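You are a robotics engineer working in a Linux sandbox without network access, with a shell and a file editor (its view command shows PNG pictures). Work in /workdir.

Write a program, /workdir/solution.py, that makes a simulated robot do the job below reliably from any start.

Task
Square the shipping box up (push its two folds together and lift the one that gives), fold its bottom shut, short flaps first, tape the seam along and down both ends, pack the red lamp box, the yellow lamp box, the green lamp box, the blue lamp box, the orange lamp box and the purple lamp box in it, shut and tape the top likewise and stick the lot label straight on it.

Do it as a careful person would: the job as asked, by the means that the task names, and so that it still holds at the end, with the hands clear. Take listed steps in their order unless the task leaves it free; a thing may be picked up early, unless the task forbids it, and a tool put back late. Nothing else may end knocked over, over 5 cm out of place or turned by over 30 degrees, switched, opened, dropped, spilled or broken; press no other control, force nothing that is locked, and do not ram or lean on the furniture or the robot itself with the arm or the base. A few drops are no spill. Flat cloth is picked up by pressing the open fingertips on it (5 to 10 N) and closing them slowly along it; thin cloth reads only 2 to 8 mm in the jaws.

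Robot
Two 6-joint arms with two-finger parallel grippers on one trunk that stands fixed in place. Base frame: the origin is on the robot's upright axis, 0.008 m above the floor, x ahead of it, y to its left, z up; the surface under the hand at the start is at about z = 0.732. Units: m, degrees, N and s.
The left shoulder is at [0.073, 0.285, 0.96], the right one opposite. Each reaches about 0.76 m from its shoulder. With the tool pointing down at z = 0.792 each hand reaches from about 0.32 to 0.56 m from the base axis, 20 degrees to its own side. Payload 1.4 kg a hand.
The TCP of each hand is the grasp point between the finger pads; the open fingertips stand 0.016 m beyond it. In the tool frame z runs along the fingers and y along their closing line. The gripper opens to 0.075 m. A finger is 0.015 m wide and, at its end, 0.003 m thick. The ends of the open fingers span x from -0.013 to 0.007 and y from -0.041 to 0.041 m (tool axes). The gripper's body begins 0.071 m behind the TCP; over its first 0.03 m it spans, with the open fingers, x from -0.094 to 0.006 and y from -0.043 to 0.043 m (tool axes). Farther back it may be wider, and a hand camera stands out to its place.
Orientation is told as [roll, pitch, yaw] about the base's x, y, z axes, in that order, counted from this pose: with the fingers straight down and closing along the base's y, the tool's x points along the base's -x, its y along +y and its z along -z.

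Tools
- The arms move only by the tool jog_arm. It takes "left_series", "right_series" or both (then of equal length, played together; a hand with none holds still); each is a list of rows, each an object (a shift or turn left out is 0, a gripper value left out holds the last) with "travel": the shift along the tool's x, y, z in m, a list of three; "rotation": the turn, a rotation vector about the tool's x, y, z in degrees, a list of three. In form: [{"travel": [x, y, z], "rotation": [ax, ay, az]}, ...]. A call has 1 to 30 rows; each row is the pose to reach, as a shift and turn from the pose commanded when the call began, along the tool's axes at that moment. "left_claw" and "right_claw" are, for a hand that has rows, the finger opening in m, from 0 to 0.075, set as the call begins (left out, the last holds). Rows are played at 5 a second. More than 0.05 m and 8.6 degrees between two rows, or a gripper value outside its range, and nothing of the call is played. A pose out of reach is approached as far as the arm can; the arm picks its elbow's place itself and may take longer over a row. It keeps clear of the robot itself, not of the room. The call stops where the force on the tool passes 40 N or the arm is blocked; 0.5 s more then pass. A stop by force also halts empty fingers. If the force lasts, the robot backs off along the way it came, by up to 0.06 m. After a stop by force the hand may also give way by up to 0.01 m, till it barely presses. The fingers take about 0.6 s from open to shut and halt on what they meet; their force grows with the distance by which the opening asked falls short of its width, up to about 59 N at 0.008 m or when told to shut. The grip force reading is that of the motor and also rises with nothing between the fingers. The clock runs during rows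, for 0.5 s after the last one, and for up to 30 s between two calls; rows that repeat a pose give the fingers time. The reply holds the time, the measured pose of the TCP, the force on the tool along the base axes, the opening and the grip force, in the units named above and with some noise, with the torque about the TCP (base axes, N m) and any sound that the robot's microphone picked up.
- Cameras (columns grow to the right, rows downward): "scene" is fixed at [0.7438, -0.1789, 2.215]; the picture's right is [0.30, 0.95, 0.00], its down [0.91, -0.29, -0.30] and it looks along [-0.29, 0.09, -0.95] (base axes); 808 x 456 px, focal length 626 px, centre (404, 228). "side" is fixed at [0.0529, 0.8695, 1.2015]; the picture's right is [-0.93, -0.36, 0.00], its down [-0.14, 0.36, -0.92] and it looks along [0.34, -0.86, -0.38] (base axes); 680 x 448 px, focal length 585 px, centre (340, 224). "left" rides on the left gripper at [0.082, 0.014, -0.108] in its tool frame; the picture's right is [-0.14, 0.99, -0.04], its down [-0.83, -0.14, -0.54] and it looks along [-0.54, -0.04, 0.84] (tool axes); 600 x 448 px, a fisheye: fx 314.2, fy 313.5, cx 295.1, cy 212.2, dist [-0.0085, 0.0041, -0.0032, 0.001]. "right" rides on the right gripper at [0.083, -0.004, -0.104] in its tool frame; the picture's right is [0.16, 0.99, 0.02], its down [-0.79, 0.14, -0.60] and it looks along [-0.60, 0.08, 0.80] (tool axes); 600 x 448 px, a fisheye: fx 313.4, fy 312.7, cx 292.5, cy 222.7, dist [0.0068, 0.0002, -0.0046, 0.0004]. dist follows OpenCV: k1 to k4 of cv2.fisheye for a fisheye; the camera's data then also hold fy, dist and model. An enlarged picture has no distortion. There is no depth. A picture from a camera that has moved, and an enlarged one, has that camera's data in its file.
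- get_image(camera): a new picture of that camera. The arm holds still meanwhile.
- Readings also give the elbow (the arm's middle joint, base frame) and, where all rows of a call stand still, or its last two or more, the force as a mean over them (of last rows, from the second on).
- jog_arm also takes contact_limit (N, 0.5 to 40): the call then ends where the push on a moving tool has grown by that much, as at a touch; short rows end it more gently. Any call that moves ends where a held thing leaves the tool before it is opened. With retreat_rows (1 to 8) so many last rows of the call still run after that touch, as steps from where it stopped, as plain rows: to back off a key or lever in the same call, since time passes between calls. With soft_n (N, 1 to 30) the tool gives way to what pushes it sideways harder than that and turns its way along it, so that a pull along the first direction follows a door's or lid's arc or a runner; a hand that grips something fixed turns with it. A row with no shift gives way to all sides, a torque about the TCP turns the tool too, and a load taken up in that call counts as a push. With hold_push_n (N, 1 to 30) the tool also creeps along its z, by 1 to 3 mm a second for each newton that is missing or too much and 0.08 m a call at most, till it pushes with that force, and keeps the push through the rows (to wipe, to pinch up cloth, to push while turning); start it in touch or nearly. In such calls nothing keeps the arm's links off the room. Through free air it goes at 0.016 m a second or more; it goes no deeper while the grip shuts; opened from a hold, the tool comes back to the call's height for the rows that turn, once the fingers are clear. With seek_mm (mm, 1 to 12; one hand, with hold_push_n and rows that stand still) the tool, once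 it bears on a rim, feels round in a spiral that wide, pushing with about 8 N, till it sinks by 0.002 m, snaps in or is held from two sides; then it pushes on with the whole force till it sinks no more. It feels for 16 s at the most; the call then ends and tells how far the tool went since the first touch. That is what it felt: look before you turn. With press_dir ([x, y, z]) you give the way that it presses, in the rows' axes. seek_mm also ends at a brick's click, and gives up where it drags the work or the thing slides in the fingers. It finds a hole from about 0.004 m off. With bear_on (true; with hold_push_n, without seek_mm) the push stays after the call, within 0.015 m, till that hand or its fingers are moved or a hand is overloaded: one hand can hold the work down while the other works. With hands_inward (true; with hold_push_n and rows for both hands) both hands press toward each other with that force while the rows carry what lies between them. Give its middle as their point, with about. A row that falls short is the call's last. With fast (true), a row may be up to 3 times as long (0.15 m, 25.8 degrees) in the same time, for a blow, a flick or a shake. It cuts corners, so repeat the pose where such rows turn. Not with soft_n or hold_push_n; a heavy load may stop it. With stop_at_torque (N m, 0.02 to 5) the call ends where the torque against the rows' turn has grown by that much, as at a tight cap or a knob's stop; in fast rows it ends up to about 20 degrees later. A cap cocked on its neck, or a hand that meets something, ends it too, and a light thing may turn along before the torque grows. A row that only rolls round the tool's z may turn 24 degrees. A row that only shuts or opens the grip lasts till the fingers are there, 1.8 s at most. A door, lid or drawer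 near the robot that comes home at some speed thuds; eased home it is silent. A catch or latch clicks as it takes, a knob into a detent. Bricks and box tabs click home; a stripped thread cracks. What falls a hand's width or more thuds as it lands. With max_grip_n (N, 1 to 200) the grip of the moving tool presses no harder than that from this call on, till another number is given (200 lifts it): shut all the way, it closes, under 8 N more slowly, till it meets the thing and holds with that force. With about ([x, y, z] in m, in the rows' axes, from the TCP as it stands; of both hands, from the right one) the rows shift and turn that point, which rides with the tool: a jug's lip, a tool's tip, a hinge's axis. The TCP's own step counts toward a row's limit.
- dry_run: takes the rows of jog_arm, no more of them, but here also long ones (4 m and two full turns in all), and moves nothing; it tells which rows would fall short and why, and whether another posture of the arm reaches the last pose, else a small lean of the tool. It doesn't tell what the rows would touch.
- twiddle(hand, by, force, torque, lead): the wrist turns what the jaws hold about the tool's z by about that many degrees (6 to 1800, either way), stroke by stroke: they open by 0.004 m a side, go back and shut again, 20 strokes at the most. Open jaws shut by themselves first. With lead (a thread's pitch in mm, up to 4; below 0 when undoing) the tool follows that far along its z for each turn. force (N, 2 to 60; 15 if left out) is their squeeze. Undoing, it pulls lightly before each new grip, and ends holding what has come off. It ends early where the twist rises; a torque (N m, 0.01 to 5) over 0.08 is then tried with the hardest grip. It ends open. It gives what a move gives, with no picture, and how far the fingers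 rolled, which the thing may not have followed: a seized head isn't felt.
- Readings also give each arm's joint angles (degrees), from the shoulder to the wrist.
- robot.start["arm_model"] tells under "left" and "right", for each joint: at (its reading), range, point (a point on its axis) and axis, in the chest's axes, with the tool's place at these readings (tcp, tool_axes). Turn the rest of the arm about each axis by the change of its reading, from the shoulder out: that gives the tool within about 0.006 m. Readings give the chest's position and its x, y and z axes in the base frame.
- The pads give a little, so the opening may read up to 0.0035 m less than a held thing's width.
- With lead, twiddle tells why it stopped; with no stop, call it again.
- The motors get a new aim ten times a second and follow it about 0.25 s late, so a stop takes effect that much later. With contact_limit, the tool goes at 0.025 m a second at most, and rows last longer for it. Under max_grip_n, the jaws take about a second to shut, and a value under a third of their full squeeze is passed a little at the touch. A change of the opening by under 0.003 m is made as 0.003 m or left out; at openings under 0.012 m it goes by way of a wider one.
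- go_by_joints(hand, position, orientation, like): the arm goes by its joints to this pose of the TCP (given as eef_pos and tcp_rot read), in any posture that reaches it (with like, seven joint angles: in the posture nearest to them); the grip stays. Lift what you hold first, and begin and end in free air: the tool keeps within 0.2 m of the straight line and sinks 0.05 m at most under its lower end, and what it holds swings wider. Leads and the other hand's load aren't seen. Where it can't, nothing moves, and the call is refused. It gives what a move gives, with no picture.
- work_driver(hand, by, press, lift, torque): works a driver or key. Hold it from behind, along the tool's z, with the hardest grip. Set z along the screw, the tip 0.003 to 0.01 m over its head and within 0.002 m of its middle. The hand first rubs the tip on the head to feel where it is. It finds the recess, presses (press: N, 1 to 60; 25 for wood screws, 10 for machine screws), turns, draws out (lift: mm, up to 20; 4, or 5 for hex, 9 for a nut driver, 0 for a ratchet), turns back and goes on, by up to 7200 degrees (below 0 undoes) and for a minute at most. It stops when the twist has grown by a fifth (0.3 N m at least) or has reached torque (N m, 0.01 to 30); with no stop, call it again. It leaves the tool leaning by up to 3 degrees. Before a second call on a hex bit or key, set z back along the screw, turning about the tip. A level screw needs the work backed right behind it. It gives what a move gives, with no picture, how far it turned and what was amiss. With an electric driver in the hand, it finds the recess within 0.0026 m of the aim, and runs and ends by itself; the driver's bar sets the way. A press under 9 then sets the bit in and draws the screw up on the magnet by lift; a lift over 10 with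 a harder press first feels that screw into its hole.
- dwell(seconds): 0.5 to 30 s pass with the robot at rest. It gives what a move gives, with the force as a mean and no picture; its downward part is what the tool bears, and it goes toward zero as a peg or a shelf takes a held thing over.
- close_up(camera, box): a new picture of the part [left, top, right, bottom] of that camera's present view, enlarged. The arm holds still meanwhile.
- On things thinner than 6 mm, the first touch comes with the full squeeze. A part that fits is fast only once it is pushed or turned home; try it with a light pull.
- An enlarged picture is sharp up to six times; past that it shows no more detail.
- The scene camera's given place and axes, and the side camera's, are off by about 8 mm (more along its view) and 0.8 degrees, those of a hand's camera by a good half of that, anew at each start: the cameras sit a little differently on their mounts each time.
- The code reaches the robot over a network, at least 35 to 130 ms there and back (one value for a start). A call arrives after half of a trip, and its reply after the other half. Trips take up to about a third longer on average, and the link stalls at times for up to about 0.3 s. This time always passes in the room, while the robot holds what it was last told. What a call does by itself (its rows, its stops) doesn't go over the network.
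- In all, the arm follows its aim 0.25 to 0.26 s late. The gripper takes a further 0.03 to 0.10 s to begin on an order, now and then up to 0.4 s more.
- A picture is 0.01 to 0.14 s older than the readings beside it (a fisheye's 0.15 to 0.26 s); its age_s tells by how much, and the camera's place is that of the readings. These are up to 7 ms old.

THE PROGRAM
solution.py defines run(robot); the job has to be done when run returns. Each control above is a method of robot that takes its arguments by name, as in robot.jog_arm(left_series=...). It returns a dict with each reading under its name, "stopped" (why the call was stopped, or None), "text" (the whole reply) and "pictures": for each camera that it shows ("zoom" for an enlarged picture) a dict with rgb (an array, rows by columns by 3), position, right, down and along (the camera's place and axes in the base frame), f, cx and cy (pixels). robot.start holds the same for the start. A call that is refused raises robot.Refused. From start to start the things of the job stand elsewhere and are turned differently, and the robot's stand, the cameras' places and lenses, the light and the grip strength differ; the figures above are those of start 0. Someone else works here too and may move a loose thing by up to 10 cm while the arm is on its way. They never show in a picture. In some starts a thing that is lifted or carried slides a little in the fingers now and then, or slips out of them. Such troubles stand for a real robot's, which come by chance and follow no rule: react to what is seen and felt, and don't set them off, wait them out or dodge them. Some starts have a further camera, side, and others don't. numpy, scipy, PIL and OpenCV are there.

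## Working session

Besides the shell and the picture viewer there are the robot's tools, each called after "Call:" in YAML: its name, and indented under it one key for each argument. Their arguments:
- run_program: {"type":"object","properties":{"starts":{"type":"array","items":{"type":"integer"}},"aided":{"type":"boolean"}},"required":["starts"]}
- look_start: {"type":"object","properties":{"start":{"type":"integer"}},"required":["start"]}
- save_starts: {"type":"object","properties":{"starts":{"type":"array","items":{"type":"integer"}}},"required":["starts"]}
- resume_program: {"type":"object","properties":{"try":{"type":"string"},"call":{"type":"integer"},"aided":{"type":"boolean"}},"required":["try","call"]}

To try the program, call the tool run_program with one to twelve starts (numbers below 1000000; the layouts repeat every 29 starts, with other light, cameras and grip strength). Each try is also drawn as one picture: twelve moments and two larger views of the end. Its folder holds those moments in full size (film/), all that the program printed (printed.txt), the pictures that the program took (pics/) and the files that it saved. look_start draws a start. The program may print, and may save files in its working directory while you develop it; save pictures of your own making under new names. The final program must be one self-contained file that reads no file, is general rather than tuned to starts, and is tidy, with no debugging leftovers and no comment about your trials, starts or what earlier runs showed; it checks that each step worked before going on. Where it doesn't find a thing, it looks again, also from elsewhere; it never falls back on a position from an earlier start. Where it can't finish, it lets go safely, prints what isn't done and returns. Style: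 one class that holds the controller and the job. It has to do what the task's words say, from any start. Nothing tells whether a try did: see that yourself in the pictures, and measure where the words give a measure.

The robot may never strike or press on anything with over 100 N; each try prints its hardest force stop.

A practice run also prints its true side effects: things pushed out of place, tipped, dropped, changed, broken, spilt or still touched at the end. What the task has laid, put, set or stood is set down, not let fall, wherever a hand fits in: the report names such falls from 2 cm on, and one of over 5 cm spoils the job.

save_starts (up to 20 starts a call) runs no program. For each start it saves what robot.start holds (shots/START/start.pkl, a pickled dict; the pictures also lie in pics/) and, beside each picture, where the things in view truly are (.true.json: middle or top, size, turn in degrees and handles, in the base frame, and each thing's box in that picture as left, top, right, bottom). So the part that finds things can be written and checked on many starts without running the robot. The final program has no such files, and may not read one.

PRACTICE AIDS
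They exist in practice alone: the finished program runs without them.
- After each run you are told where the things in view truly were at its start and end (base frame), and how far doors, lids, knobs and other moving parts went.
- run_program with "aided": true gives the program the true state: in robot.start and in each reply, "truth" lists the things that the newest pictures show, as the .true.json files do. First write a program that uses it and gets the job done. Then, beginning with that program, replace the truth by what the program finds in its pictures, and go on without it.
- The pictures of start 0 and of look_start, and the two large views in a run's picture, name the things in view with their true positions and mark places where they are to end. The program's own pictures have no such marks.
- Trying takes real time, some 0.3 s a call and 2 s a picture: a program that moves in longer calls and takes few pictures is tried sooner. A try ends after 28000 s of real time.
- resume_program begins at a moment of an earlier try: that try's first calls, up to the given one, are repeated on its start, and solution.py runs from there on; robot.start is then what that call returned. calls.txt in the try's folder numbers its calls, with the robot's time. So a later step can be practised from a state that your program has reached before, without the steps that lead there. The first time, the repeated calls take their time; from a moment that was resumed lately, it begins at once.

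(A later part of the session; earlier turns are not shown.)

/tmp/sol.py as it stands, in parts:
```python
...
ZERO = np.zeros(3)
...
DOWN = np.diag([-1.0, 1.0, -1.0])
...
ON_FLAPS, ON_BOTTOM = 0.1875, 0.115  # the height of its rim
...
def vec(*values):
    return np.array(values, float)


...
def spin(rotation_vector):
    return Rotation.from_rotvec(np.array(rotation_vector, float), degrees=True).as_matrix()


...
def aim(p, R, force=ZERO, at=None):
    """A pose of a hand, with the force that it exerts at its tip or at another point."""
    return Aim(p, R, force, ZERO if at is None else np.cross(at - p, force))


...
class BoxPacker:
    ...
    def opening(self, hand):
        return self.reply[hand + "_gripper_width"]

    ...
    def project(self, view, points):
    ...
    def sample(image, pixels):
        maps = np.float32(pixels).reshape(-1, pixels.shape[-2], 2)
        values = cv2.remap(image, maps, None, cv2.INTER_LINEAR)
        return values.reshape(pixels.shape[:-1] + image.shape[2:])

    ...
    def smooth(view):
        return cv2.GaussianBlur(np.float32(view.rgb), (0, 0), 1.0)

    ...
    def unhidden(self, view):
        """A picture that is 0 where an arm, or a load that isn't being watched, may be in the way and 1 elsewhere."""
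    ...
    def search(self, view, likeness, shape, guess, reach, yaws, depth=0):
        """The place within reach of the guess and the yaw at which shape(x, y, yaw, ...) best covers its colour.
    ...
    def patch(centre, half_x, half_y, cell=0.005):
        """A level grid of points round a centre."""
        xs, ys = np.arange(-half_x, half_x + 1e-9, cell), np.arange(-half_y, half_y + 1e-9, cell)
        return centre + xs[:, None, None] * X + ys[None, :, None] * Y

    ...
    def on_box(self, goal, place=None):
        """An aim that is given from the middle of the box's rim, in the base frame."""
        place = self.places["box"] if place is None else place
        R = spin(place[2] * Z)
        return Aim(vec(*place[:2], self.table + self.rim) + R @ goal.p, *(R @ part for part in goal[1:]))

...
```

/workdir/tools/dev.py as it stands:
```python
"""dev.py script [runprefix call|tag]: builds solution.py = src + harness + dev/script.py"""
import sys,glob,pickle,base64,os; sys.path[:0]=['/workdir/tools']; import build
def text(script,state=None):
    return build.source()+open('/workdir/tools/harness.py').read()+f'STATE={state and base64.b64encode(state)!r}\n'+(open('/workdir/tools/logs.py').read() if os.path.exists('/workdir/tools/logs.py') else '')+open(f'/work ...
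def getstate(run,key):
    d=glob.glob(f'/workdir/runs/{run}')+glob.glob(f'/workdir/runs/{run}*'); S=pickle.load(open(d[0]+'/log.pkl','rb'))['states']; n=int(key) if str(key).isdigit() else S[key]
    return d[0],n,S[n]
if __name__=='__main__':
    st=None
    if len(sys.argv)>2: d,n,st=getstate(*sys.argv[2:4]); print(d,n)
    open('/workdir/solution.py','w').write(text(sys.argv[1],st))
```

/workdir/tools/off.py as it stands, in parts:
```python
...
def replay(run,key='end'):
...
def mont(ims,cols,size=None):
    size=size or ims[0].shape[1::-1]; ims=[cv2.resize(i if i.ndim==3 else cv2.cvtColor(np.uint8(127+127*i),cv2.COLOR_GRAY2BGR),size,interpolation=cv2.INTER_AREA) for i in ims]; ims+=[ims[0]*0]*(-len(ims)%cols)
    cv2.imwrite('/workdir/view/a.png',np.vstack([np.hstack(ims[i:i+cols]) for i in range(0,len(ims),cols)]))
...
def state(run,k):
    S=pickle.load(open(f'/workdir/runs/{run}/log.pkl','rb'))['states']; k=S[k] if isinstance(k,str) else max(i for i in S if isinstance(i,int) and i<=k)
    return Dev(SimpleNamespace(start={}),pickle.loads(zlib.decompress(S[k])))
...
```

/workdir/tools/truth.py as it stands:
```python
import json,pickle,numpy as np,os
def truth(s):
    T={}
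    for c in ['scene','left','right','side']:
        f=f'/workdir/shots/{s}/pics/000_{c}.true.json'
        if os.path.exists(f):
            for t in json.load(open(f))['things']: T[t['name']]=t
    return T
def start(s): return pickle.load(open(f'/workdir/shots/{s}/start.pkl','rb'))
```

```bash
cd /workdir; sed -n 1781,2190p solution.py
```

```text
            self.move({"right": way}, 0.006)
            self.follow_box()

    def unroll(self, ways):
        """Like work. It tells how often tape was heard to come off the roll, and 0 if it was heard to part."""
        before = len(self.heard)
        self.work(ways, 0.006)
        return self.heard[before:].count("rip") * ("snap" not in self.heard[before:])

    def roller_miss(self):
        """How far the roller stands from its aim, along the box's axes."""
        arm, pose = self.arms["left"], self.pose("left")
        return (pose.p - arm.goal.p + (pose.R - arm.goal.R) @ arm.load.point) @ spin(self.places["box"][2] * Z)

    def roller_height(self):
        pose = self.pose("left")
        return (pose.p + pose.R @ self.arms["left"].load.point)[2] - self.table - self.rim

    def aligned_strokes(self, up=0):
        """The strokes for the present hold: shifted up, and across the seam by what the scene camera sees the roll stand off."""
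        def shape(shift):
            return [roll + shift @ spin(self.places["box"][2] * Z).T]

        load, pose = self.arms["left"].load, self.pose("left")
        rim, R = HUB + 0.0545 * mix(np.arange(0, 360, 15)[:, None], X, Y), pose.R @ load.hold.R.T
        roll = pose.p + (np.vstack([rim - 0.024 * Z, rim + 0.024 * Z]) - load.hold.p) @ R.T
        view = self.look("scene", self.patch(roll.mean(0), 0.12, 0.12, 0.12).reshape(-1, 3))
        view.watched = "left"
        shift, met = self.fit([view], [self.only_hue(view, "yellow")], shape, ZERO, (0.008, 0.008, 0.002), (24, 12, 5))
        hold = shifted(load.hold, 1.4 * shift[1] * (met > 0.3) * Z + up * R[2])
        load.point = (ROLLER - hold.p) @ hold.R
        return self.tape_strokes(hold, self.places["box"][3] - 90)

    def roll_on_wall(self, way, holding):
        """Presses the roller on while the right hand backs the box, and rolls it along the wall where that is felt to be.

        It tells whether the tape was heard to stick well down the wall.
        """
        def ramp(goal, shares):
            self.work({"left": [Aim(*goal[:2], share * goal.force, share * goal.moment) for share in shares],
                       "right": [holding._replace(force=holding.force - 0.67 * share * goal.force * X) for share in shares]},
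                      claws={"right": min(0.06, self.arms["right"].claw + 0.0035)})  # so that the fingers don't wedge on the box

        ramp(way[0], (0.15, 0.3, 0.3, 0.5, 0.65, 0.8, 1, 1))
        place, stuck = self.places["box"], False
        felt = vec(*self.roller_miss()[0] * mix(place[2], X, Y), 0)
        self.note("box", place + felt)
        for goal in self.between({"left": way}, 0.0105, 6, {"left": way[0]})["left"]:
            before = self.roller_height()
            if self.unroll({"left": [goal]}) and (before + self.roller_height()) / 2 < -0.028:
                stuck = True
        ramp(way[-1], (0.8, 0.6, 0.4, 0.2, 0))
        self.note("box", place + felt / 2)
        return stuck

    def bring_gun(self, hold):
        """Brings the gun across the box. If it has slid in the fingers, it is laid down again, and this tells False."""
        if not self.arms["left"].load:
            self.lay_gun_ready(hold)
            if not self.take_gun(hold):
                return False
            across = self.tape_strokes(self.arms["left"].load.hold).across
            self.travel("left", self.on_box(across[0]))
            self.work({"left": across}, 0.03)
        seated = alike(self.present_hold(), self.arms["left"].load.first_hold, 0.004, 4)
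        if not seated:
            self.take_gun_back()
        return seated

    def take_gun_back(self):
        self.work({"left": self.tape_strokes(self.arms["left"].load.hold).across[1::-1]}, 0.03)
        self.set_down("left", self.places["gun"], 0.05)

    def tape_right_end(self, hold):
        """Starts the tape on the right wall and rolls it over the edge. It tells whether the tape stuck all the way."""
        self.insist(partial(self.bring_gun, hold), "the tape gun doesn't stay seated in the fingers", 5)
        strokes, aside = self.aligned_strokes(), 0
        self.work({"left": strokes.start})
        if self.roll_on_wall(strokes.up, strokes.hold[-1]):
            cuts = self.heard.count("snap")
            self.work({"left": strokes.onto}, 0.006)
            for across in (0, 0.004, -0.004):
                stuck = any(self.unroll({"left": [goal._replace(p=goal.p + (across - aside) * Y) for goal in way]})
                            for way in (strokes.press, strokes.onward[:1], strokes.onward[1:]))
                _, aside, above = self.roller_miss()
                if stuck and above > -0.012 and self.heard.count("snap") == cuts:
                    return strokes
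            self.work({"left": strokes.press[1::-1]})
        self.work({"left": [shifted(strokes.across[1], 0.04 * Z), strokes.across[2]]}, 0.015)
        self.follow_box()
        self.firmness = min(1.4, self.firmness + 0.2)
        return None

    def hold_right_end(self, strokes):
        """Sets the right fingers astride the box's right edge. It tells whether they rest on it."""
        self.follow_box()
        self.travel("right", self.on_box(strokes.hold_end[0]), 0.032)
        self.work({"right": strokes.hold_end})
        return self.above_aim("right") > -0.03

    def tape_left_end(self):
        """Rolls the tape from the seam's end down the left wall. It tells whether the tape stuck."""
        for spare in (2, 1, 0):
            self.present_hold()
            strokes = self.aligned_strokes(np.clip(1.3 * (self.roller_height() - 0.0065), -0.005, 0.008))
            self.work({"left": strokes.over})
            stuck = self.roll_on_wall(strokes.down, strokes.hold_end[-1])
            if stuck or not spare:
                return stuck
            self.firmness = min(1.4, self.firmness + 0.2)
            self.work({"left": [strokes.off[1], *strokes.over[:0:-1], shifted(strokes.along[-1], 0.01 * (X + Z)), strokes.along[-1]]})

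    def cut_tape(self, strokes):
        """Draws the gun off the left wall till its blade is heard to part the tape."""
        cuts = self.heard.count("snap")
        self.work({"left": strokes.off})
        for goal in strokes.cut:
            if self.heard.count("snap") == cuts:
                self.work({"left": [goal]})
        return self.heard.count("snap") > cuts

    def lay_strip(self):
        """Tapes the seam and both ends while the right hand holds the box. It tells whether the strip went on in one piece."""
        def ease(hold):
            return 3 * self.taping_ease(self.places["box"], hold) + max(0, self.gun_ease(self.places["gun"], hold))

        self.stand_back("left")
        self.follow_box()
        hold = max(self.gun_holds(True), key=ease)
        strokes = self.tape_strokes(hold)
        if np.linalg.norm(self.pose("right").p - self.on_box(strokes.hold[0]).p) > 0.06:
            self.travel("right", self.on_box(strokes.give_way[1]), 0.02)
        self.work({"right": strokes.hold})
        self.follow_box()
        strokes = self.tape_right_end(hold) or self.tape_right_end(hold)
        if not strokes:
            self.take_gun_back()
            return False
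        cuts = self.heard.count("snap")
        self.work({"right": strokes.give_way}, 0.015)
        stuck = self.unroll({"left": strokes.along}) > 3
        self.insist(partial(self.hold_right_end, strokes), "the right hand gets no hold of the box")
        stuck &= self.tape_left_end()
        whole = self.heard[:-2].count("snap") == cuts
        cut = self.cut_tape(strokes)
        self.work({"right": strokes.hold_end[::-1]}, claws={"right": 0.045})
        self.stand_back("right")
        self.set_down("left", self.places["gun"], 0.05)
        return stuck and whole and cut

    # ------------------------------------------------------------------ turning the box over and sliding it

    def end_aims(self, place, across, up, squeeze=0, out=0, down=0):
        """Aims with the shut fingertips against the two end walls, at a point across the box and up from the table."""
        u, a, toward = mix(place[2], X, Y), mix(place[2], Y, -X), mix((place[2] - 90) / 2, X, Y)
        point, ahead = vec(*place[:2], self.table + up) + across * a, mix(75, np.cross(Z, toward), -Z)
        return {hand: aim(point - side * (LENGTH / 2 + 0.007 + out) * u,
                          frame(mix(48, side * toward, ahead), -toward) @ spin(-25 * side * Z), side * squeeze * u - down * Z)
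                for hand, side in SIDE.items()}

    def clasp_box(self, across, up, squeeze):
        place = self.approach("box", lambda place: self.end_aims(place, across, up + 0.02, out=0.03))
        self.move_both([self.end_aims(place, across, up, out=out) for out in (0.012, 0)])
        self.move_both([self.end_aims(place, across, up, share * squeeze) for share in (0.3, 0.6, 1)])
        apart = np.linalg.norm(self.pose("left").p - self.pose("right").p)
        self.expect(abs(apart - LENGTH - 0.012) < 0.015, "the hands get no hold of the box")
        return place

    def leave_box(self, place, across, up):
        self.move_both([self.end_aims(place, across, up, squeeze) for squeeze in (7, 4, 0)]
                       + [self.end_aims(place, across, up, out=0.015), self.end_aims(place, across, up + 0.02, out=0.035)])
        self.note("box", place)
        for hand in HANDS:
            self.stand_back(hand)
        self.locate("box", "left")

    def slide_box(self, end):
        way = np.linspace(self.clasp_box(0, 0.085, 7), end, 4)
        self.move_both([self.end_aims(place, 0, 0.085, 7, down=0.7) for place in way], 0.008, 3)
        self.leave_box(end, 0, 0.085)

    def turn_over(self):
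        """Lifts the box below its middle, so that it swings over between the fingertips, and rolls it onto its bottom."""
        across, up = 0.03, ON_FLAPS / 2
        place = self.clasp_box(-across, up, 12)
        self.move_both([self.end_aims(place, *point, 12) for point in ((-0.015, 0.12), (0, 0.14), (0, 0.165))], 0.006)
        edge, radius = -WIDTH / 2 - BOARD, np.hypot(WIDTH / 2 + BOARD + across, up)
        arc = [vec(edge, 0) + radius * mix(angle, X, Y)[:2] for angle in (80, 70, 60, 50)]
        self.move_both([self.end_aims(place, arc[0][0], 0.165, 12)])
        self.move_both([self.end_aims(place, *point, 12) for point in (*arc, (across, up))], 0.006)
        self.rim, self.flaps = ON_BOTTOM, (0, 0, 0, 0)
        self.leave_box(place, across, up)

    # ------------------------------------------------------------------ packing

    @staticmethod
    def lamp_holds(height, leans):
        """Poses of the hand on the upper end of a lamp box, in its frame. Those for a long reach are less deep."""
        return [aim((0.078 - height / 2 - 0.012 * np.hypot(*R[:2, 2])) * Z + (TIP - 0.012 * (abs(lean) > 55)) * R[:, 2], R)
                for lean in leans for R in (spin(yaw * Z) @ spin(lean * Y) @ DOWN for yaw in range(0, 360, 90))]

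    def lamp_ease(self, name, place, hold, ignore=()):
        return self.ease("right", [self.grasp(name, place, hold, up) for up in (0, 0.08)], (name, *ignore), place[3] + 0.016)

    def best_lamp_hold(self, name, ignore=()):
        """An upright hold if one can be had; of equal ones, that which is nearest to the hand's pose."""
        def score(hold):
            turn = np.linalg.norm(unspin(self.grasp(name, place, hold).R @ self.pose("right").R.T))
            return self.lamp_ease(name, place, hold, ignore) + 0.45 * (hold.R[2, 2] < -0.99) - 0.3 * hold.R[2, 2] - turn / 2000

        place = self.places[name]
        leans = (45, -45, 55, -55) if place[5] else (0, 15, -15, 30, -30, 45, -45, -56, -66)
        return max(self.lamp_holds(place[4], leans), key=score)

    def take_lamp(self, name):
        side = self.places[name][3]
        return self.insist(partial(self.take, name, "right", partial(self.best_lamp_hold, name), side, 0.016, 12),
                           f"the hand gets no hold of the {title(name)}")

    def set_lamp_down(self, name, hold, rightward=0):
        """Stands the held lamp box where it can be taken upright: near its last place, or so far to the right of that."""
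        def place_of(numbers):
            return vec(*numbers, *last[3:5], 0)

        def score(numbers):
            place = place_of(numbers)
            free = min(1, self.on_map(self.inland, place) / 0.02 - 2.5, self.gap(wire([self.lamp_block(place)]), ["table"]) / 0.03)
            if free < 0.5:
                return free - 9
            upright = max(self.lamp_ease(name, place, other) for other in self.lamp_holds(place[4], [0]))
            return free + min(upright, self.lamp_ease(name, place, hold)) - np.linalg.norm((place - last)[:2] + (0, rightward))

        last = self.places[name]
        bounds = [(0.3, 0.56), (-0.55, -0.1 - rightward), (-180, 180)]
        self.set_down("right", place_of(self.choose(score, bounds, 7, 16)), last[3] + 0.016)

    def set_aside(self, name):
        self.set_lamp_down(name, self.take_lamp(name), 0.15)
        self.stand_back("right")

    def clear_way_to(self, name):
        """Sets aside the lamp boxes that keep the hand from this one."""
        place = self.locate(name, "right")
        if self.lamp_ease(name, place, self.best_lamp_hold(name)) < 0.4:
            goal = self.grasp(name, place, self.best_lamp_hold(name, HUES))
            hand = self.balls("right", self.posture("right", goal)[0], place[3] + 0.016)
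            for other in sorted(HUES.keys() & self.obstacles.keys() - {name}, key=lambda other: self.places[other][0]):
                if block_gap(hand, self.obstacles[other][0]) < 0.012:
                    self.set_aside(other)

    @staticmethod
    def way_in(slot, hold, height):
        """Aims that lower a lamp box into its slot. In the far row it leans, which leaves the fingers room."""
        along, across = slot
        far, camera = across > 0, 180 * (along < 0)
        steps = [(0.035, 0.21, 20), (0.03, 0.15, 13), (0.025, 0.1, 8), (0.035, 0.03, 8), (across, 0.004, 8)] if far else \
                [(across + 0.01, 0.21, 20), (across + 0.005, 0.15, 13), (across, 0.1, 4), (across, 0.03, 0), (across, 0.001, 0)]
        turn, floor = spin(90 * round((camera - heading(hold.R[:, 0])) / 90) * Z), BOARD * (1 + bool(along)) - ON_BOTTOM
        return [aim(vec(along, a, floor + up) + spin(lean * X) @ turn @ (hold.p + height / 2 * Z), spin(lean * X) @ turn @ hold.R)
                for a, up, lean in steps]

    def packing_place(self):
        """Where the right hand reaches all the slots, with room round the lamp boxes."""
        def score(numbers):
            place = vec(*numbers, 90)
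            way = [np.c_[walls[:, :3] @ spin(yaw * Z).T + (x, y, 0), walls[:, 3]]
                   for x, y, yaw, _ in np.linspace(self.places["box"], place, 7)[1:]]
            free = min(1, self.gap(way[-1], ("box", "table")) / 0.07, self.on_map(self.inland, place) / 0.02 - 4.5,
                       self.gap(np.vstack(way), ("box", "table", "spot")) / 0.003 - 4)
            room = min(self.room("right", self.on_box(goal, place)) for goal in aims)
            sliding = self.ease_of_both([self.end_aims(place, 0.015, 0.09, out=out) for out in (0, 0.035)], ["box"])
            return 2 * free + min(1, room / 8) + sliding - np.abs(place - self.places["box"]) @ (1, 1, 0.002, 0)

        hold, walls = self.lamp_holds(LAMP_HEIGHT, [0])[0], wire(self.standing_box(vec(0, 0, 0, 90))[::3])
        aims = [goal for slot in SLOTS for goal in self.way_in(slot, hold, LAMP_HEIGHT)[:3]]
        return vec(*self.choose(score, [(0.37, 0.5), (-0.14, 0.08), (-75, -42)], 10, 8), 90)

    def bring_box_to_lamps(self):
        """Slides the box to where it can be packed. Lamp boxes that it would crowd or cut off there are first set aside."""
        def free(name):
            walls, goal = self.standing_box(place), self.grasp(name, self.places[name], self.best_lamp_hold(name, (*HUES, "box")))
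            arm = self.balls("right", self.posture("right", goal)[0], 0.06)
            way = min(block_gap(arm, wall) for wall in walls) if goal.R[2, 2] > -0.8 else 1
            return min(way + 0.01, block_gap(wire(walls), self.obstacles[name][0]))

        for spare in (3, 2, 1, 0):
            self.things_moved()
            place = self.packing_place()
            name = min(HUES, key=free)
            if free(name) > 0.03 or not spare:
                break
            self.set_aside(name)
        self.slide_box(place)

    def lower_into_box(self, way):
        """Lowers the held lamp box along its way in. It tells whether it got past its neighbours."""
        self.follow_box()
        self.work({"right": way[:3]}, 0.02)
        self.work({"right": way[3:4]}, 0.012)
        free = self.above_aim("right") < 0.014
        self.work({"right": way[4:] if free else way[2::-1]}, 0.012)
        return free

    def pack(self, name, slot):
        """Stands a lamp box in its slot. One that can't be taken upright is first brought to where it can."""
        self.clear_way_to(name)
        for _ in range(3):
            hold = self.take_lamp(name)
            if hold.R[2, 2] < -0.99:
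                break
            self.set_lamp_down(name, hold)
        self.expect(self.arms["right"].load, f"the right hand gets no upright hold of the {title(name)}")
        side, height = self.places[name][3:5]
        way = self.way_in(slot, hold, height)
        self.travel("right", self.on_box(way[0]))
        self.insist(partial(self.lower_into_box, way), f"the {title(name)} doesn't go in")
        self.release("right", side + 0.01)
        self.work({"right": [shifted(way[-1], 0.03 * Z), way[2], shifted(way[1], 0.02 * Z)]}, 0.02)

    # ------------------------------------------------------------------ labelling

    @staticmethod
    def label_holds():
        """Pinches on the end of the label that juts from the feeder, in its frame."""
        return [aim(-0.032 * Y, frame(mix(skew, mix(pitch, Y, -Z), -X), side * mix(pitch, Z, Y)))
                for pitch in (24, 30, 36) for skew in (0, 10, -10, 20, 30, 45) for side in (1, -1)]

    @staticmethod
    def held_label(pose, hold):
        """The label as it sticks out of the fingers and droops."""
        R = pose.R @ hold.R.T @ spin((-7 - np.degrees(np.arcsin(abs(hold.R[1, 1])))) * X)
        return Block(pose.p - R @ hold.p, R, LABEL / 2)

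    def label_way(self, place, hold, steps):
        """Aims of the pinch that lie back and up from where it holds the label at a place."""
        return [shifted(self.grasp("label", place, hold, up), back * mix(place[2], -Y, X)) for back, up in steps]

    def label_place(self):
        """Where the label belongs: on the middle of a long flap, along the seam."""
        return vec(*self.on_box(aim(FLAP / 2 * Y, DOWN)).p[:2], self.places["box"][2] - 90, self.rim + 0.002)

    def seen_label_hold(self, hold):
        """The hold on the label as the scene camera shows it, if it does."""
        def slid(slide):
            return aim(hold.p + (*slide[:2], 0), spin(slide[2] * hold.R[:, 1]) @ hold.R)

        pose = self.pose("left")
        view = self.look("scene", self.patch(self.held_label(pose, hold).centre, 0.08, 0.08, 0.08).reshape(-1, 3))
        slide, met = self.fit([view], [self.paper(view, pose.p)], lambda slide: [corners(self.held_label(pose, slid(slide)))],
                              ZERO, (0.005, 0.003, 6), (32, 16, 8, 4))
        return slid(slide) if met > 0.45 else None

    def take_label(self):
        """Peels the label off its feeder, and tells the hold on it."""
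        def ease(hold):
            taking = self.ease("left", self.label_way(self.places["label"], hold, way_in + way_out), ["label"], 0.025, ("table", "feeder"))
            return min(taking, self.ease("left", self.label_way(self.label_place(), hold, [(0, 0.01), (0.05, 0.04)]), (), 0.012, ["box"]))

        way_in, way_out = [(0.035, 0.008), (0, -0.002)], [(-0.002, 0.015), (-0.008, 0.04), (0, 0.06), (0.02, 0.11)]
        for _ in range(3):
            self.locate("label", "left")
            hold = max(self.label_holds(), key=ease)
            place = self.approach("label", lambda place: {"left": self.label_way(place, hold, way_in)[0]}, 0.025)
            self.move({"left": self.label_way(place, hold, way_in)}, 0.008)
            self.grip("left", 0)
            self.move({"left": self.label_way(place, hold, way_out)}, 0.007)
            hold = self.seen_label_hold(hold)
            if hold:
                return hold
            self.grip("left", 0.025)
        raise RuntimeError("the left hand gets no hold of the label")

    def dab(self, along, across):
        """The way of the right fingertips down onto a spot of the label."""
        point = self.on_box(aim(vec(along, FLAP / 2 + across, 0.002), DOWN)).p
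        R = spin(heading(point - self.arms["right"].base) * Z) @ DOWN
        press = self.leaned("right", aim(point, R, -8 * Z), -R[:, 1], range(20, 55, 5))
        return [shifted(press, 0.015 * Z), shifted(press, ZERO), press]

    def stick_label(self):
        """Lays the label's free end on the box, holds that down while the pinch draws out, and presses it on all over."""
        self.locate("box", "right")
        hold = self.take_label()
        balls = wire([self.held_label(aim(ZERO, np.eye(3)), hold)])
        self.arms["left"].load = SimpleNamespace(name="label", weight=0, centre=ZERO, point=ZERO, balls=balls, hold=hold)
        self.approach("box", lambda _: {"left": self.label_way(self.label_place(), hold, [(-0.011, 0.07)])[0]})
        hold, place = self.seen_label_hold(hold) or hold, self.label_place()
        self.move({"left": self.label_way(place, hold, ((-0.011, 0.06), (-0.011, 0.04), (-0.004, 0.022), (0, 0.008)))}, 0.005)
        self.arms["left"].load = None
        dabs = [self.dab(along, across) for along in np.linspace(0.035, -0.038, 6) for across in (-0.014, 0.014)]
        self.travel("right", shifted(dabs[0][0], 0.02 * Z), 0)
        self.move({"right": self.dab(0.028, 0)})
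        self.grip("left", 0.012)
        self.move({"left": self.label_way(place, hold, ((0.02, 0.008), (0.06, 0.03)))}, 0.005)
        self.stand_back("left")
        self.move({"right": self.dab(0.028, 0)[::-1] + [goal for dab in dabs for goal in dab + dab[::-1]]}, 0.01)
        self.stand_back("right")
        seen = self.locate("label", "right", place, 0.04)
        self.expect(abs(wrap(seen[2] - self.locate("box", "right")[2] - 90, 180)) < 5, "the label doesn't lie straight")

    # ------------------------------------------------------------------ the job

    def steps(self):
        """What is to be done, how, and which hands may let go in order to begin it anew."""
        tape = partial(self.insist, self.lay_strip, "the tape doesn't go on in one piece")
        return [("find the things", self.survey, HANDS),
                ("lay the tape gun ready", lambda: self.shift_gun(self.parking_place()), HANDS),
                ("square the box up", partial(self.insist, self.square_up, "the carton doesn't open"), HANDS),
                ("stand it on its head", self.stand_up, ()),
                ("fold its bottom shut", self.shut_flaps, ()),
```

```bash
cd /workdir; cat tools/off.py | head -80; cat tools/views.py; ls runs/153_start273 | head -20; ls -d runs/14[3-9]* runs/153* | wc -l
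```

```text
"""offline access: from off import *; b,views=replay(run[,key])"""
import sys,os,glob,types; sys.path[:0]=['/workdir/tools']; import build,dev
os.makedirs('/tmp/dry',exist_ok=True); os.chdir('/tmp/dry')
_src=build.source()+open('/workdir/tools/harness.py').read(); open('/tmp/sol.py','w').write(_src); exec(compile(_src,'/tmp/sol.py','exec'))
def replay(run,key='end'):
    d,n,st=dev.getstate(run,key); b=Dev(SimpleNamespace(start={}),pickle.loads(zlib.decompress(st)))
    if not hasattr(b,"card"): b.card=dict.fromkeys(b.lenses,b.colours["card"])
    V=_unpack(pickle.load(open(d+'/log.pkl','rb'))['views'])
    F=sorted([f for f in glob.glob(d+'/pics/*.png') if '/000_' not in f],key=lambda f:int(f.split('/')[-1].split('_')[0]))[-len(V):]
    for v,f in zip(V,F):
        v.watched=getattr(v,'watched',v.camera); v.rgb=cv2.imread(f)[...,::-1].copy()
        if not hasattr(v,'postures'): c=Dev(SimpleNamespace(start={}),pickle.loads(zlib.decompress(dev.getstate(run,v.n)[2]))); v.postures=[(h,c.joints(h),.075) for h in HANDS]
    return b,V
def draw(b,v,solids,im=None,col=(0,0,255)):
    im=v.rgb[...,::-1].copy() if im is None else im; _,w,n=b.outline(v,solids,3)
    for p in b.project(v,w@np.vstack(solids)): cv2.circle(im,tuple(np.round(p).astype(int).tolist()),1,col,-1)
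    return im
def mont(ims,cols,size=None):
    size=size or ims[0].shape[1::-1]; ims=[cv2.resize(i if i.ndim==3 else cv2.cvtColor(np.uint8(127+127*i),cv2.COLOR_GRAY2BGR),size,interpolation=cv2.INTER_AREA) for i in ims]; ims+=[ims[0]*0]*(-len(ims)%cols)
    cv2.imwrite('/workdir/view/a.png',np.vstack([np.hstack(ims[i:i+cols]) for i in range(0,len(ims),cols)]))
import truth as T
def shot(n):
    """a packer on a saved start whose looks give the start pictures"""
    import dry2
    b=Dev(dry2.Fake(T.start(n))); b.truth=T.truth(n); b.table=min(t['foot_top_z'][0] for t in b.truth.values() if 'foot_top_z' in t)
    return b
def calibrated(run):
    b,V=replay(run); f=f'/tmp/cal_{run}.pkl'
    if not os.path.exists(f): b.flat,m=b.adjust(V[3:],b.flat); pickle.dump(b.state(),open(f,'wb'))
    b=Dev(SimpleNamespace(start={}),pickle.loads(zlib.decompress(pickle.load(open(f,'rb'))))); return b,V
def scene(n):
    """a surveyed packer for a saved start, on the kinematic stand-in"""
    b=shot(n); v=b.look('scene'); b.learn_card_colour(v); f=f'/workdir/shots/{n}/scene.pkl'; t=b.truth
    if not os.path.exists(f):
        i=t['shipping box inside']; pl={'carton':vec(*(vec(*i['top'])+.049*mix(i['yaw']+90,X,Y))[:2],i['yaw'])}; A=[];B=[]
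        def pair(p,q,z): 
            if p is not None and np.linalg.norm(p[:2]-q[:2])<.045: A.append(b.project(v,vec(*p[:2],z))); B.append(vec(*q[:2],z))
        pair(b.spot_carton(v,pl['carton'],.06),pl['carton'],b.table+.01)
        l=t['lot label']; pl['label']=vec(*l['centre'][:2],l['yaw'],.075); pair(b.spot_label(v,pl['label'],.06),pl['label'],b.table+.075)
        for k in HUES:
            l=t.get(k+' lamp box') or T.truth((n+29)%58).get(k+' lamp box') if n<11 or n>28 else t.get(k+' lamp box')
            if l: pl[k]=vec(*l['centre'][:2],l['yaw'],*l['size'][1:]); pair(b.spot_lamp(k,v,pl[k],.05),pl[k],b.table+pl[k][4])
        def r(x): b.camera_errors['scene']=x*(.008,.008,.015,.6,.6,.6); return np.r_[(b.project(v,np.array(B))-A).ravel(),x]
        r(least_squares(r,np.zeros(6),loss='soft_l1').x)
        g=b.spot_gun(v,vec(.46,.33,0),.28)
        if n==12: g=replay('076_start12')[0].places['gun']
        if n==23: c,V=calibrated('075_start23'); g=c.spot_gun(V[1],vec(.46,.33,0),.28)
        if g is None: sh=lambda p:b.gun_faces(*b.lying_gun(p)); g=b.search(v,b.hue_likeness(v,'blue'),sh,vec(.46,.33,0),.28,np.arange(-90,90,3))[0]
        pl['gun']=g; pickle.dump((b.camera_errors['scene'],pl),open(f,'wb'))
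    b.camera_errors['scene'],pl=pickle.load(open(f,'rb'))
    for k,p in pl.items(): b.note(k,p)
    b.map_table([v]); b.top_view=b.sample(v.rgb,b.project(v,b.patch(vec(.5,0,b.table),.4,.75,.0038)))[::-1,::-1,::-1].copy()
    for h in HANDS: b.stand_back(h)
    return b
def plot(b,blocks,col=(0,0,255),im=None):
    im=b.top_view if im is None else im
    for k in blocks: c=corners(k); cv2.polylines(im,[cv2.convexHull(np.int32(np.c_[.75-c[:,1],.9-c[:,0]]/.0038))],True,col)
    return im
def label(im,t): cv2.putText(im,str(t),(3,im.shape[0]-5),0,.42,(255,255,255)); return im
def pretend(b):
    """stand-in that finds things where it believes them to be, and logs the worst room and gap of all moves"""
    b.locate=lambda name,hand,*a,**k:b.places[name]; b.things_moved=lambda:False; b.expect=b.follow_box=b.peek=b.mark=lambda *a,**k:None; b.seat=lambda *a:np.zeros(6); b.roller_miss=lambda:ZERO; b.aligned_strokes=lambda:b.tape_strokes(b.arms['left'].load.hold); b.unroll=lambda w:b.work(w,.006) or 5; b.look=lambda *a:None; b.log=[]; mv=b.move; fo=b.fold; b.short=b.peek; b.fold=lambda *a:fo(*a) or True; ro=b.roll_on_wall; b.roll_on_wall=lambda *a:ro(*a) or True
    def move(ways,*a,**k):
        rows=b.between(ways,.02,8); mv(ways,*a,**k); f=[f for f in traceback.extract_stack() if f.filename=='/tmp/sol.py' and f.name not in('move_both','work','fold','unroll','roll_on_wall')][-1]; who=(__import__('re').findall(r'strokes(\.\w+)',f.line)+[f.name])[0]
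        Q={h:np.array([b.posture(h,g)[0] for g in rows[h]]) for h in ways}
        for h in ways:
            room=min(b.room(h,g) for g in rows[h]); B=b.balls(h,Q[h])[:,2:]
            gaps={n:min(block_gap(B,x).min() for x in bl) for n,bl in b.obstacles.items() if n not in('carton','box','table')}
            gaps['clutter']=b.gap(B,list(b.obstacles)).min(); o=OTHER[h]; C=[b.command(h,g) for g in rows[h]]
            gaps['arm']=min(ball_gap(b.balls(h,q,None,False),b.balls(o,b.command(o,rows[o][i]) if o in ways else b.arms[o].commanded,None,False)) for i,q in enumerate(C))-.02
            gaps['load']=min(ball_gap(b.balls(h,q),b.balls(o,Q[o][i] if o in ways else b.posture(o,b.arms[o].goal)[0])) for i,q in enumerate(Q[h]))
            gaps['table']=block_gap(B,b.obstacles['table'][0]).min()+.012
            n=min(gaps,key=gaps.get); b.log.append((who,h,room,n,gaps[n]))
    b.move=move; b.opening=lambda h:getattr(b,'W',0.021); return b
def issues(b,skip=()):
    o={}
    for who,h,room,n,g in b.log:
        if room<0: k=f'{who}/{h[0]}/room'; o[k]=min(o.get(k,0),round(room))
        if g<.004 and (who,n) not in skip: k=f'{who}/{h[0]}/{n}'; o[k]=min(o.get(k,9),round(g*1000))
    return ' '.join(f'{k}:{v}' for k,v in o.items())
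"""views.py RUN from to [camera]: the program's pictures between two calls"""
import sys,warnings; warnings.simplefilter('ignore')
from off import *
b,V=replay(sys.argv[1]); ims=[]
for v in V:
    if int(sys.argv[2])<=v.n<=int(sys.argv[3]) and (len(sys.argv)<5 or v.camera==sys.argv[4]):
        im=v.rgb[...,::-1].copy(); cv2.putText(im,f'{v.n} {v.camera}',(5,30),0,1,(0,255,255),2); ims.append(im)
mont(ims,3 if len(ims)>4 else 2,(640,400) if len(ims)<10 else (480,300))
calls.txt
film
film.png
log.pkl
out.txt
pics
printed.txt
solution.py
88
```

```bash
cd /workdir; cat > /tmp/seam.py <<'EOF'
import sys,warnings; warnings.simplefilter('ignore'); sys.path[:0]=['/workdir/tools']
from off import *
def contrast(b,view,rim):
    b.rim=rim
    pts=np.array([[b.on_box(aim(vec(al,ac,0),DOWN)).p for al in np.linspace(-.095,.095,20)] for ac in (-.05,-.011,.011,.05)])
    px=b.project(view,pts); rgb=b.sample(b.smooth(view),px); vis=(b.sample(b.unhidden(view),px)>.5).all(0)
    y=np.log((rgb[...,1]+1)/(rgb[...,2]+1))
    c=y[1:3].min(0)-y[::3].max(0)
    return c[vis]
out=[]
for d in sorted(glob.glob('/workdir/runs/153*')+glob.glob('/workdir/runs/149*')+glob.glob('/workdir/runs/14[56]*'))[int(sys.argv[1])::2]:
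    run=d.split('/')[-1]
    try:
        b,V=replay(run); n={t:dev.getstate(run,t)[1] for t in ('s6','s7','s18')}
        v6=[v for v in V if v.n>n['s6'] and v.camera=='scene'][0]; v7=[v for v in V if v.n<=n['s7'] and v.camera=='scene' and v.n>v6.n][0]; v18=[v for v in V if v.n==n['s18'] and v.camera=='scene'][1]
        r=[contrast(state(run,'s6'),v6,ON_FLAPS),contrast(state(run,'s7'),v7,ON_FLAPS),contrast(state(run,'s18'),v18,ON_BOTTOM)]
        print(run,' | '.join(f'{len(c)} {c.min():.2f} {np.median(c):.2f} {c.max():.2f}' for c in r),flush=True)
    except BaseException as e: print(run,'x',repr(e)[:60])
EOF
(./py /tmp/seam.py 0 > /tmp/s0.txt &  ./py /tmp/seam.py 1 > /tmp/s1.txt; wait); sort /tmp/s0.txt /tmp/s1.txt
```

```text
145_start231 x IndexError('list index out of range')
145_start235 x IndexError('list index out of range')
145_start240 x IndexError('list index out of range')
145_start241 x IndexError('list index out of range')
145_start242 x IndexError('list index out of range')
145_start243 x IndexError('list index out of range')
145_start244 x IndexError('list index out of range')
145_start245 x IndexError('list index out of range')
145_start246 x IndexError('list index out of range')
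145_start247 x IndexError('list index out of range')
145_start248 x IndexError('list index out of range')
145_start249 x IndexError('list index out of range')
146_start250 x IndexError('list index out of range')
146_start251 x IndexError('list index out of range')
146_start252 x IndexError('list index out of range')
146_start253 x IndexError('list index out of range')
146_start254 x IndexError('list index out of range')
146_start255 x IndexError('list index out of range')
146_start256 x IndexError('list index out of range')
146_start257 x IndexError('list index out of range')
146_start258 x IndexError('list index out of range')
146_start259 x IndexError('list index out of range')
146_start260 x KeyError('s18')
146_start261 x IndexError('list index out of range')
149_start1003 x IndexError('list index out of range')
149_start262 x IndexError('list index out of range')
149_start263 x IndexError('list index out of range')
149_start264 x IndexError('list index out of range')
149_start265 x IndexError('list index out of range')
149_start266 x KeyError('s6')
149_start267 x IndexError('list index out of range')
149_start268 x IndexError('list index out of range')
149_start269 x IndexError('list index out of range')
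149_start270 x IndexError('list index out of range')
149_start271 x IndexError('list index out of range')
149_start272 x IndexError('list index out of range')
153_start273 x IndexError('list index out of range')
153_start274 x IndexError('list index out of range')
153_start275 x IndexError('list index out of range')
153_start276 x IndexError('list index out of range')
153_start277 x IndexError('list index out of range')
153_start278 x IndexError('list index out of range')
153_start279 x IndexError('list index out of range')
153_start280 x IndexError('list index out of range')
153_start281 x IndexError('list index out of range')
153_start282 x IndexError('list index out of range')
153_start283 x IndexError('list index out of range')
153_start284 x IndexError('list index out of range')
```

```bash
cd /workdir; sed -i "s/if v.n==n\['s18'\] and v.camera=='scene'\]\[1\]/if v.n>=n['s18'] and v.camera=='scene'][1]/; s/v6=\[v for v in V if v.n>n\['s6'\] and v.camera=='scene'\]\[0\]; v7=\[v for v in V if v.n<=n\['s7'\] and v.camera=='scene' and v.n>v6.n\]\[0\]/v6,v7=[v for v in V if v.n>n['s6'] and v.camera=='scene'][:2]/" /tmp/seam.py
cat > /tmp/q.py <<'EOF'
import sys,warnings; warnings.simplefilter('ignore'); sys.path[:0]=['/workdir/tools']
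from off import *
run='153_start276'
b,V=replay(run); print({t:dev.getstate(run,t)[1] for t in ('s6','s7','s18')}); print([(v.n,v.camera[0]) for v in V if v.n>200])
EOF
./py /tmp/q.py; grep -n "def getstate" -A14 tools/dev.py
```

```text
{'s6': 246, 's7': 258, 's18': 512}
[(216, 's'), (220, 'l'), (221, 's'), (242, 'l'), (249, 's'), (258, 's'), (259, 's'), (262, 's'), (269, 's'), (270, 's'), (273, 'r'), (279, 's'), (286, 's'), (289, 'r'), (296, 's'), (303, 's'), (306, 'r'), (312, 's'), (319, 's'), (322, 'r'), (329, 's'), (336, 's'), (339, 'r'), (350, 'r'), (356, 's'), (363, 's'), (366, 'r'), (372, 's'), (381, 's'), (388, 's'), (390, 's'), (392, 's'), (396, 's'), (398, 's'), (401, 's'), (403, 's'), (406, 's'), (409, 's'), (413, 's'), (416, 's'), (420, 's'), (422, 's'), (425, 'l'), (429, 'l'), (436, 'l'), (437, 's'), (455, 's'), (459, 'l'), (460, 's'), (480, 'l'), (487, 's'), (494, 's'), (497, 'l'), (501, 'l'), (506, 'l'), (512, 's'), (513, 's'), (514, 's'), (516, 's'), (520, 's'), (522, 's'), (523, 's'), (536, 's'), (537, 's')]
5:def getstate(run,key):
6-    d=glob.glob(f'/workdir/runs/{run}')+glob.glob(f'/workdir/runs/{run}*'); S=pickle.load(open(d[0]+'/log.pkl','rb'))['states']; n=int(key) if str(key).isdigit() else S[key]
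7-    return d[0],n,S[n]
8-if __name__=='__main__':
9-    st=None
10-    if len(sys.argv)>2: d,n,st=getstate(*sys.argv[2:4]); print(d,n)
11-    open('/workdir/solution.py','w').write(text(sys.argv[1],st))
```

```bash
cd /workdir; (./py /tmp/seam.py 0 > /tmp/s0.txt &  ./py /tmp/seam.py 1 > /tmp/s1.txt; wait); sort /tmp/s0.txt /tmp/s1.txt | cut -c10-
```

```text
231 20 0.02 0.32 0.58 | 20 -0.14 -0.10 -0.01 | 20 -0.01 0.08 0.40
235 20 0.03 0.30 0.49 | 20 -0.10 -0.08 0.00 | 20 0.03 0.23 0.45
240 20 -0.04 0.06 0.33 | 20 -0.09 -0.06 -0.00 | 20 -0.02 0.06 0.26
241 20 0.02 0.22 0.42 | 20 -0.09 -0.07 0.03 | 20 0.03 0.24 0.42
242 20 -0.01 0.10 0.31 | 20 -0.11 -0.10 0.00 | 20 0.02 0.10 0.23
243 20 -0.13 0.02 0.41 | 20 -0.12 -0.10 -0.02 | 20 -0.08 0.27 0.49
244 20 0.61 0.66 0.71 | 20 -0.07 -0.05 0.02 | 20 0.40 0.58 0.66
245 20 -0.02 0.24 0.49 | 20 -0.05 -0.02 -0.00 | 20 0.00 0.17 0.44
246 20 0.40 0.48 0.52 | 20 -0.07 -0.04 0.00 | 20 0.17 0.28 0.44
247 20 -0.04 0.24 0.51 | 20 -0.14 -0.12 -0.02 | 20 -0.03 0.03 0.23
248 20 0.09 0.41 0.61 | 20 -0.08 -0.06 0.00 | 20 0.07 0.34 0.57
249 20 0.04 0.38 0.51 | 20 -0.03 -0.02 0.01 | 20 0.11 0.38 0.50
250 20 0.18 0.38 0.57 | 20 -0.11 -0.06 0.00 | 20 0.16 0.33 0.53
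251 20 0.17 0.35 0.47 | 20 -0.06 -0.05 0.01 | 20 0.13 0.24 0.40
252 20 0.25 0.52 0.66 | 20 -0.09 -0.07 -0.02 | 20 0.24 0.51 0.64
253 20 0.31 0.56 0.64 | 20 -0.08 -0.06 -0.01 | 20 0.31 0.55 0.63
254 20 0.22 0.41 0.52 | 20 -0.09 -0.05 0.01 | 20 0.18 0.37 0.51
255 20 0.15 0.21 0.40 | 20 -0.07 -0.05 0.02 | 20 0.14 0.23 0.40
256 20 0.06 0.44 0.68 | 20 -0.13 -0.11 -0.01 | 20 0.01 0.31 0.60
257 20 0.15 0.43 0.57 | 20 -0.05 -0.02 -0.01 | 20 0.11 0.37 0.53
258 20 -0.15 0.01 0.26 | 20 -0.12 -0.10 -0.00 | 20 -0.12 0.02 0.27
259 20 -0.02 0.12 0.41 | 20 -0.10 -0.08 -0.02 | 20 -0.02 0.16 0.40
260 x KeyError('s18')
261 20 -0.03 0.07 0.35 | 20 -0.07 -0.04 -0.01 | 20 -0.02 0.12 0.34
1003 20 0.08 0.32 0.54 | 20 -0.07 -0.03 -0.01 | 20 0.11 0.35 0.54
262 20 0.25 0.52 0.63 | 20 -0.08 -0.06 0.01 | 20 0.13 0.27 0.53
263 20 0.15 0.27 0.48 | 20 -0.07 -0.05 0.01 | 20 0.13 0.21 0.42
264 20 -0.15 -0.03 0.32 | 20 -0.11 -0.10 -0.03 | 20 -0.12 -0.01 0.31
265 20 0.08 0.28 0.53 | 20 -0.07 -0.07 0.00 | 20 0.09 0.26 0.50
266 x KeyError('s6')
267 20 0.05 0.17 0.41 | 20 -0.07 -0.06 0.04 | 20 0.14 0.37 0.47
268 20 0.06 0.15 0.45 | 20 -0.08 -0.07 0.00 | 20 0.09 0.15 0.37
269 20 -0.01 0.10 0.27 | 20 -0.14 -0.12 -0.05 | 20 0.01 0.09 0.23
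270 20 -0.07 0.02 0.16 | 20 -0.08 -0.06 0.00 | 20 -0.04 0.03 0.21
271 20 0.27 0.46 0.56 | 20 -0.05 -0.04 0.00 | 20 0.23 0.45 0.54
272 20 0.14 0.19 0.31 | 20 -0.06 -0.05 -0.02 | 20 0.13 0.20 0.39
273 20 0.48 0.60 0.65 | 20 -0.06 -0.05 0.03 | 20 0.17 0.40 0.56
274 20 0.18 0.25 0.52 | 20 -0.08 -0.07 -0.00 | 20 0.18 0.25 0.52
275 20 0.08 0.15 0.39 | 20 -0.06 -0.02 0.00 | 20 0.22 0.43 0.53
276 20 0.40 0.45 0.49 | 20 -0.05 -0.04 0.01 | 20 0.28 0.40 0.47
277 20 0.32 0.56 0.65 | 20 -0.09 -0.07 0.00 | 20 0.37 0.57 0.66
278 20 0.03 0.14 0.46 | 20 -0.08 -0.04 -0.01 | 20 0.06 0.19 0.45
279 20 -0.07 -0.00 0.19 | 20 -0.11 -0.10 -0.02 | 20 -0.05 -0.00 0.17
280 20 0.33 0.43 0.48 | 20 -0.08 -0.01 0.00 | 20 0.14 0.34 0.44
281 20 0.32 0.51 0.58 | 20 -0.07 -0.06 0.01 | 20 0.27 0.50 0.57
282 20 0.16 0.36 0.55 | 20 -0.08 -0.06 0.00 | 20 0.16 0.38 0.56
283 20 0.21 0.42 0.53 | 20 -0.08 -0.07 -0.00 | 20 0.27 0.46 0.53
284 20 0.17 0.35 0.46 | 20 -0.06 -0.05 0.02 | 20 0.16 0.34 0.46
```

```bash
cd /workdir; cat > /tmp/q.py <<'EOF'
import sys,warnings; warnings.simplefilter('ignore'); sys.path[:0]=['/workdir/tools']
from off import *
ims=[]
for run in ('153_start279','149_start264','149_start270'):
    b,V=replay(run); n=dev.getstate(run,'s6')[1]
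    ims+=[v.rgb[...,::-1].copy() for v in V if v.n>n and v.camera=='scene'][:2]
mont(ims[::2]+ims[1::2],3,(480,300))
EOF
./py /tmp/q.py
```

```text
(no output)
```

View /workdir/view/a.png

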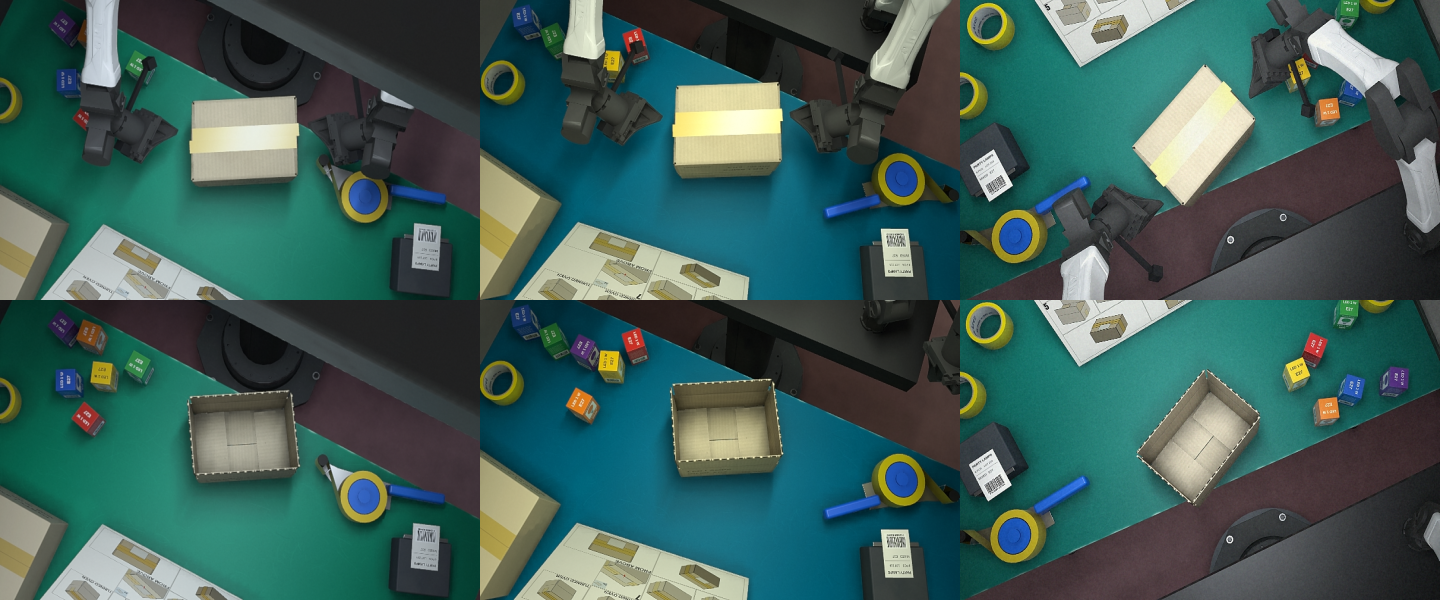

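```bash
cd /workdir; cat > /tmp/seam.py <<'EOF'
import sys,warnings; warnings.simplefilter('ignore'); sys.path[:0]=['/workdir/tools']
from off import *
def contrast(b,view):
    place=b.places['box']
    pts=vec(*place[:2],b.table+ON_FLAPS)+b.patch(ZERO,.095,.06)@spin(place[2]*Z).T
    light=b.sample(b.smooth(view),b.project(view,pts)).sum(-1)
    lo,mid=np.percentile(light,(10,60))
    return lo/b.card['scene'].sum(),lo/mid
out=[]
for d in sorted(glob.glob('/workdir/runs/153*')+glob.glob('/workdir/runs/149*')+glob.glob('/workdir/runs/14[3456]*'))[int(sys.argv[1])::2]:
    run=d.split('/')[-1]
    try:
        b,V=replay(run); n=dev.getstate(run,'s6')[1]
        v6,v7=[v for v in V if v.n>n and v.camera=='scene'][:2]
        out.append([*contrast(state(run,'s6'),v6),*contrast(state(run,'s7'),v7)])
    except BaseException as e: print(run,'x',repr(e)[:60])
out=np.array(out); print(len(out)); print(np.sort(out,0)[[0,1,2,-3,-2,-1]].round(2))
EOF
(./py /tmp/seam.py 0 > /tmp/s0.txt &  ./py /tmp/seam.py 1 > /tmp/s1.txt; wait); cat /tmp/s0.txt /tmp/s1.txt
```

```text
143_start229 x KeyError('s6')
35
[[0.92 0.88 0.31 0.46]
 [0.96 0.89 0.32 0.46]
 [0.97 0.9  0.35 0.46]
 [1.12 0.95 0.48 0.64]
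 [1.12 0.95 0.5  0.7 ]
 [1.14 0.96 0.5  0.71]]
143_start217 x KeyError('s6')
149_start266 x KeyError('s6')
34
[[0.94 0.9  0.34 0.43]
 [0.96 0.9  0.35 0.44]
 [0.96 0.91 0.35 0.44]
 [1.11 0.95 0.49 0.65]
 [1.12 0.96 0.49 0.66]
 [1.22 0.96 0.56 0.75]]
```

```bash
cd /workdir; grep 'FALLEN' runs/1[345]*/out.txt | sed 's/runs.//; s/.out.txt: *FALLEN//' | cut -c1-90; cat > /tmp/q.py <<'EOF'
import sys,warnings; warnings.simplefilter('ignore'); sys.path[:0]=['/workdir/tools']
from off import *
import re
for d in sorted(glob.glob('/workdir/runs/153*')):
    run=d.split('/')[-1]; n=int(re.search(r'\[(\d+)\] down',open(d+'/out.txt').read())[1])
    print(run,[round(1000*state(run,k).opening('left'),1) for k in range(n-6,n+1)])
EOF
./py /tmp/q.py
```

```text
131_start185 ('left', 'gun') [0.5354 0.6164 0.8146]
131_start187 ('left', 'gun') [0.3813 0.4965 0.7841]
133_start187 ('left', 'gun') [0.3946 0.5161 0.7915]
138_start197 ('left', 'gun') [0.4353 0.5622 0.8235]
144_start217 ('left', 'gun') [0.5703 0.5176 0.803 ]
144_start233 ('left', 'gun') [0.4881 0.591  0.9533]
144_start235 ('left', 'gun') [0.4199 0.468  0.7976]
145_start245 ('left', 'gun') [0.3788 0.5094 0.7944]
146_start252 ('right', 'yellow') [ 0.3218 -0.302   0.9212]
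146_start253 ('left', 'gun') [0.2836 0.5212 0.7894]
146_start261 ('left', 'gun') [0.5813 0.3344 0.9207]
146_start261 ('left', 'gun') [0.5586 0.2652 0.8029]
149_start1003 ('left', 'gun') [0.4934 0.3136 0.8203]
149_start1003 ('left', 'gun') [0.4935 0.3051 0.8284]
149_start271 ('left', 'gun') [0.5533 0.3319 0.7996]
153_start273 ('left', 'gun') [0.549  0.5832 0.806 ]
153_start279 ('left', 'gun') [0.5566 0.3366 0.8118]
153_start279 ('left', 'gun') [0.5471 0.3304 0.8076]
153_start273 [0.0, 50.0, 50.0, 50.0, 2.5, 2.5, 2.5]
153_start274 [0.0, 49.9, 49.9, 49.9, 2.6, 2.6, 2.6]
153_start275 [0.0, 50.3, 50.3, 50.3, 2.6, 2.6, 2.6]
153_start276 [0.0, 50.5, 50.5, 50.5, 2.6, 2.6, 2.6]
153_start277 [0.0, 50.5, 50.5, 50.5, 2.6, 2.6, 2.6]
153_start278 [0.0, 50.4, 50.4, 50.4, 2.5, 2.5, 2.5]
153_start279 [0.0, 49.6, 49.6, 49.6, 2.5, 2.5, 2.5]
153_start280 [0.0, 49.6, 49.6, 49.6, 2.6, 2.6, 2.6]
153_start281 [0.0, 50.4, 50.4, 50.4, 2.6, 2.6, 2.6]
153_start282 [0.0, 49.7, 49.7, 49.7, 2.6, 2.6, 2.6]
153_start283 [0.0, 50.5, 50.5, 50.5, 2.7, 2.7, 2.7]
153_start284 [0.0, 50.4, 50.4, 50.4, 2.7, 2.7, 2.7]
```

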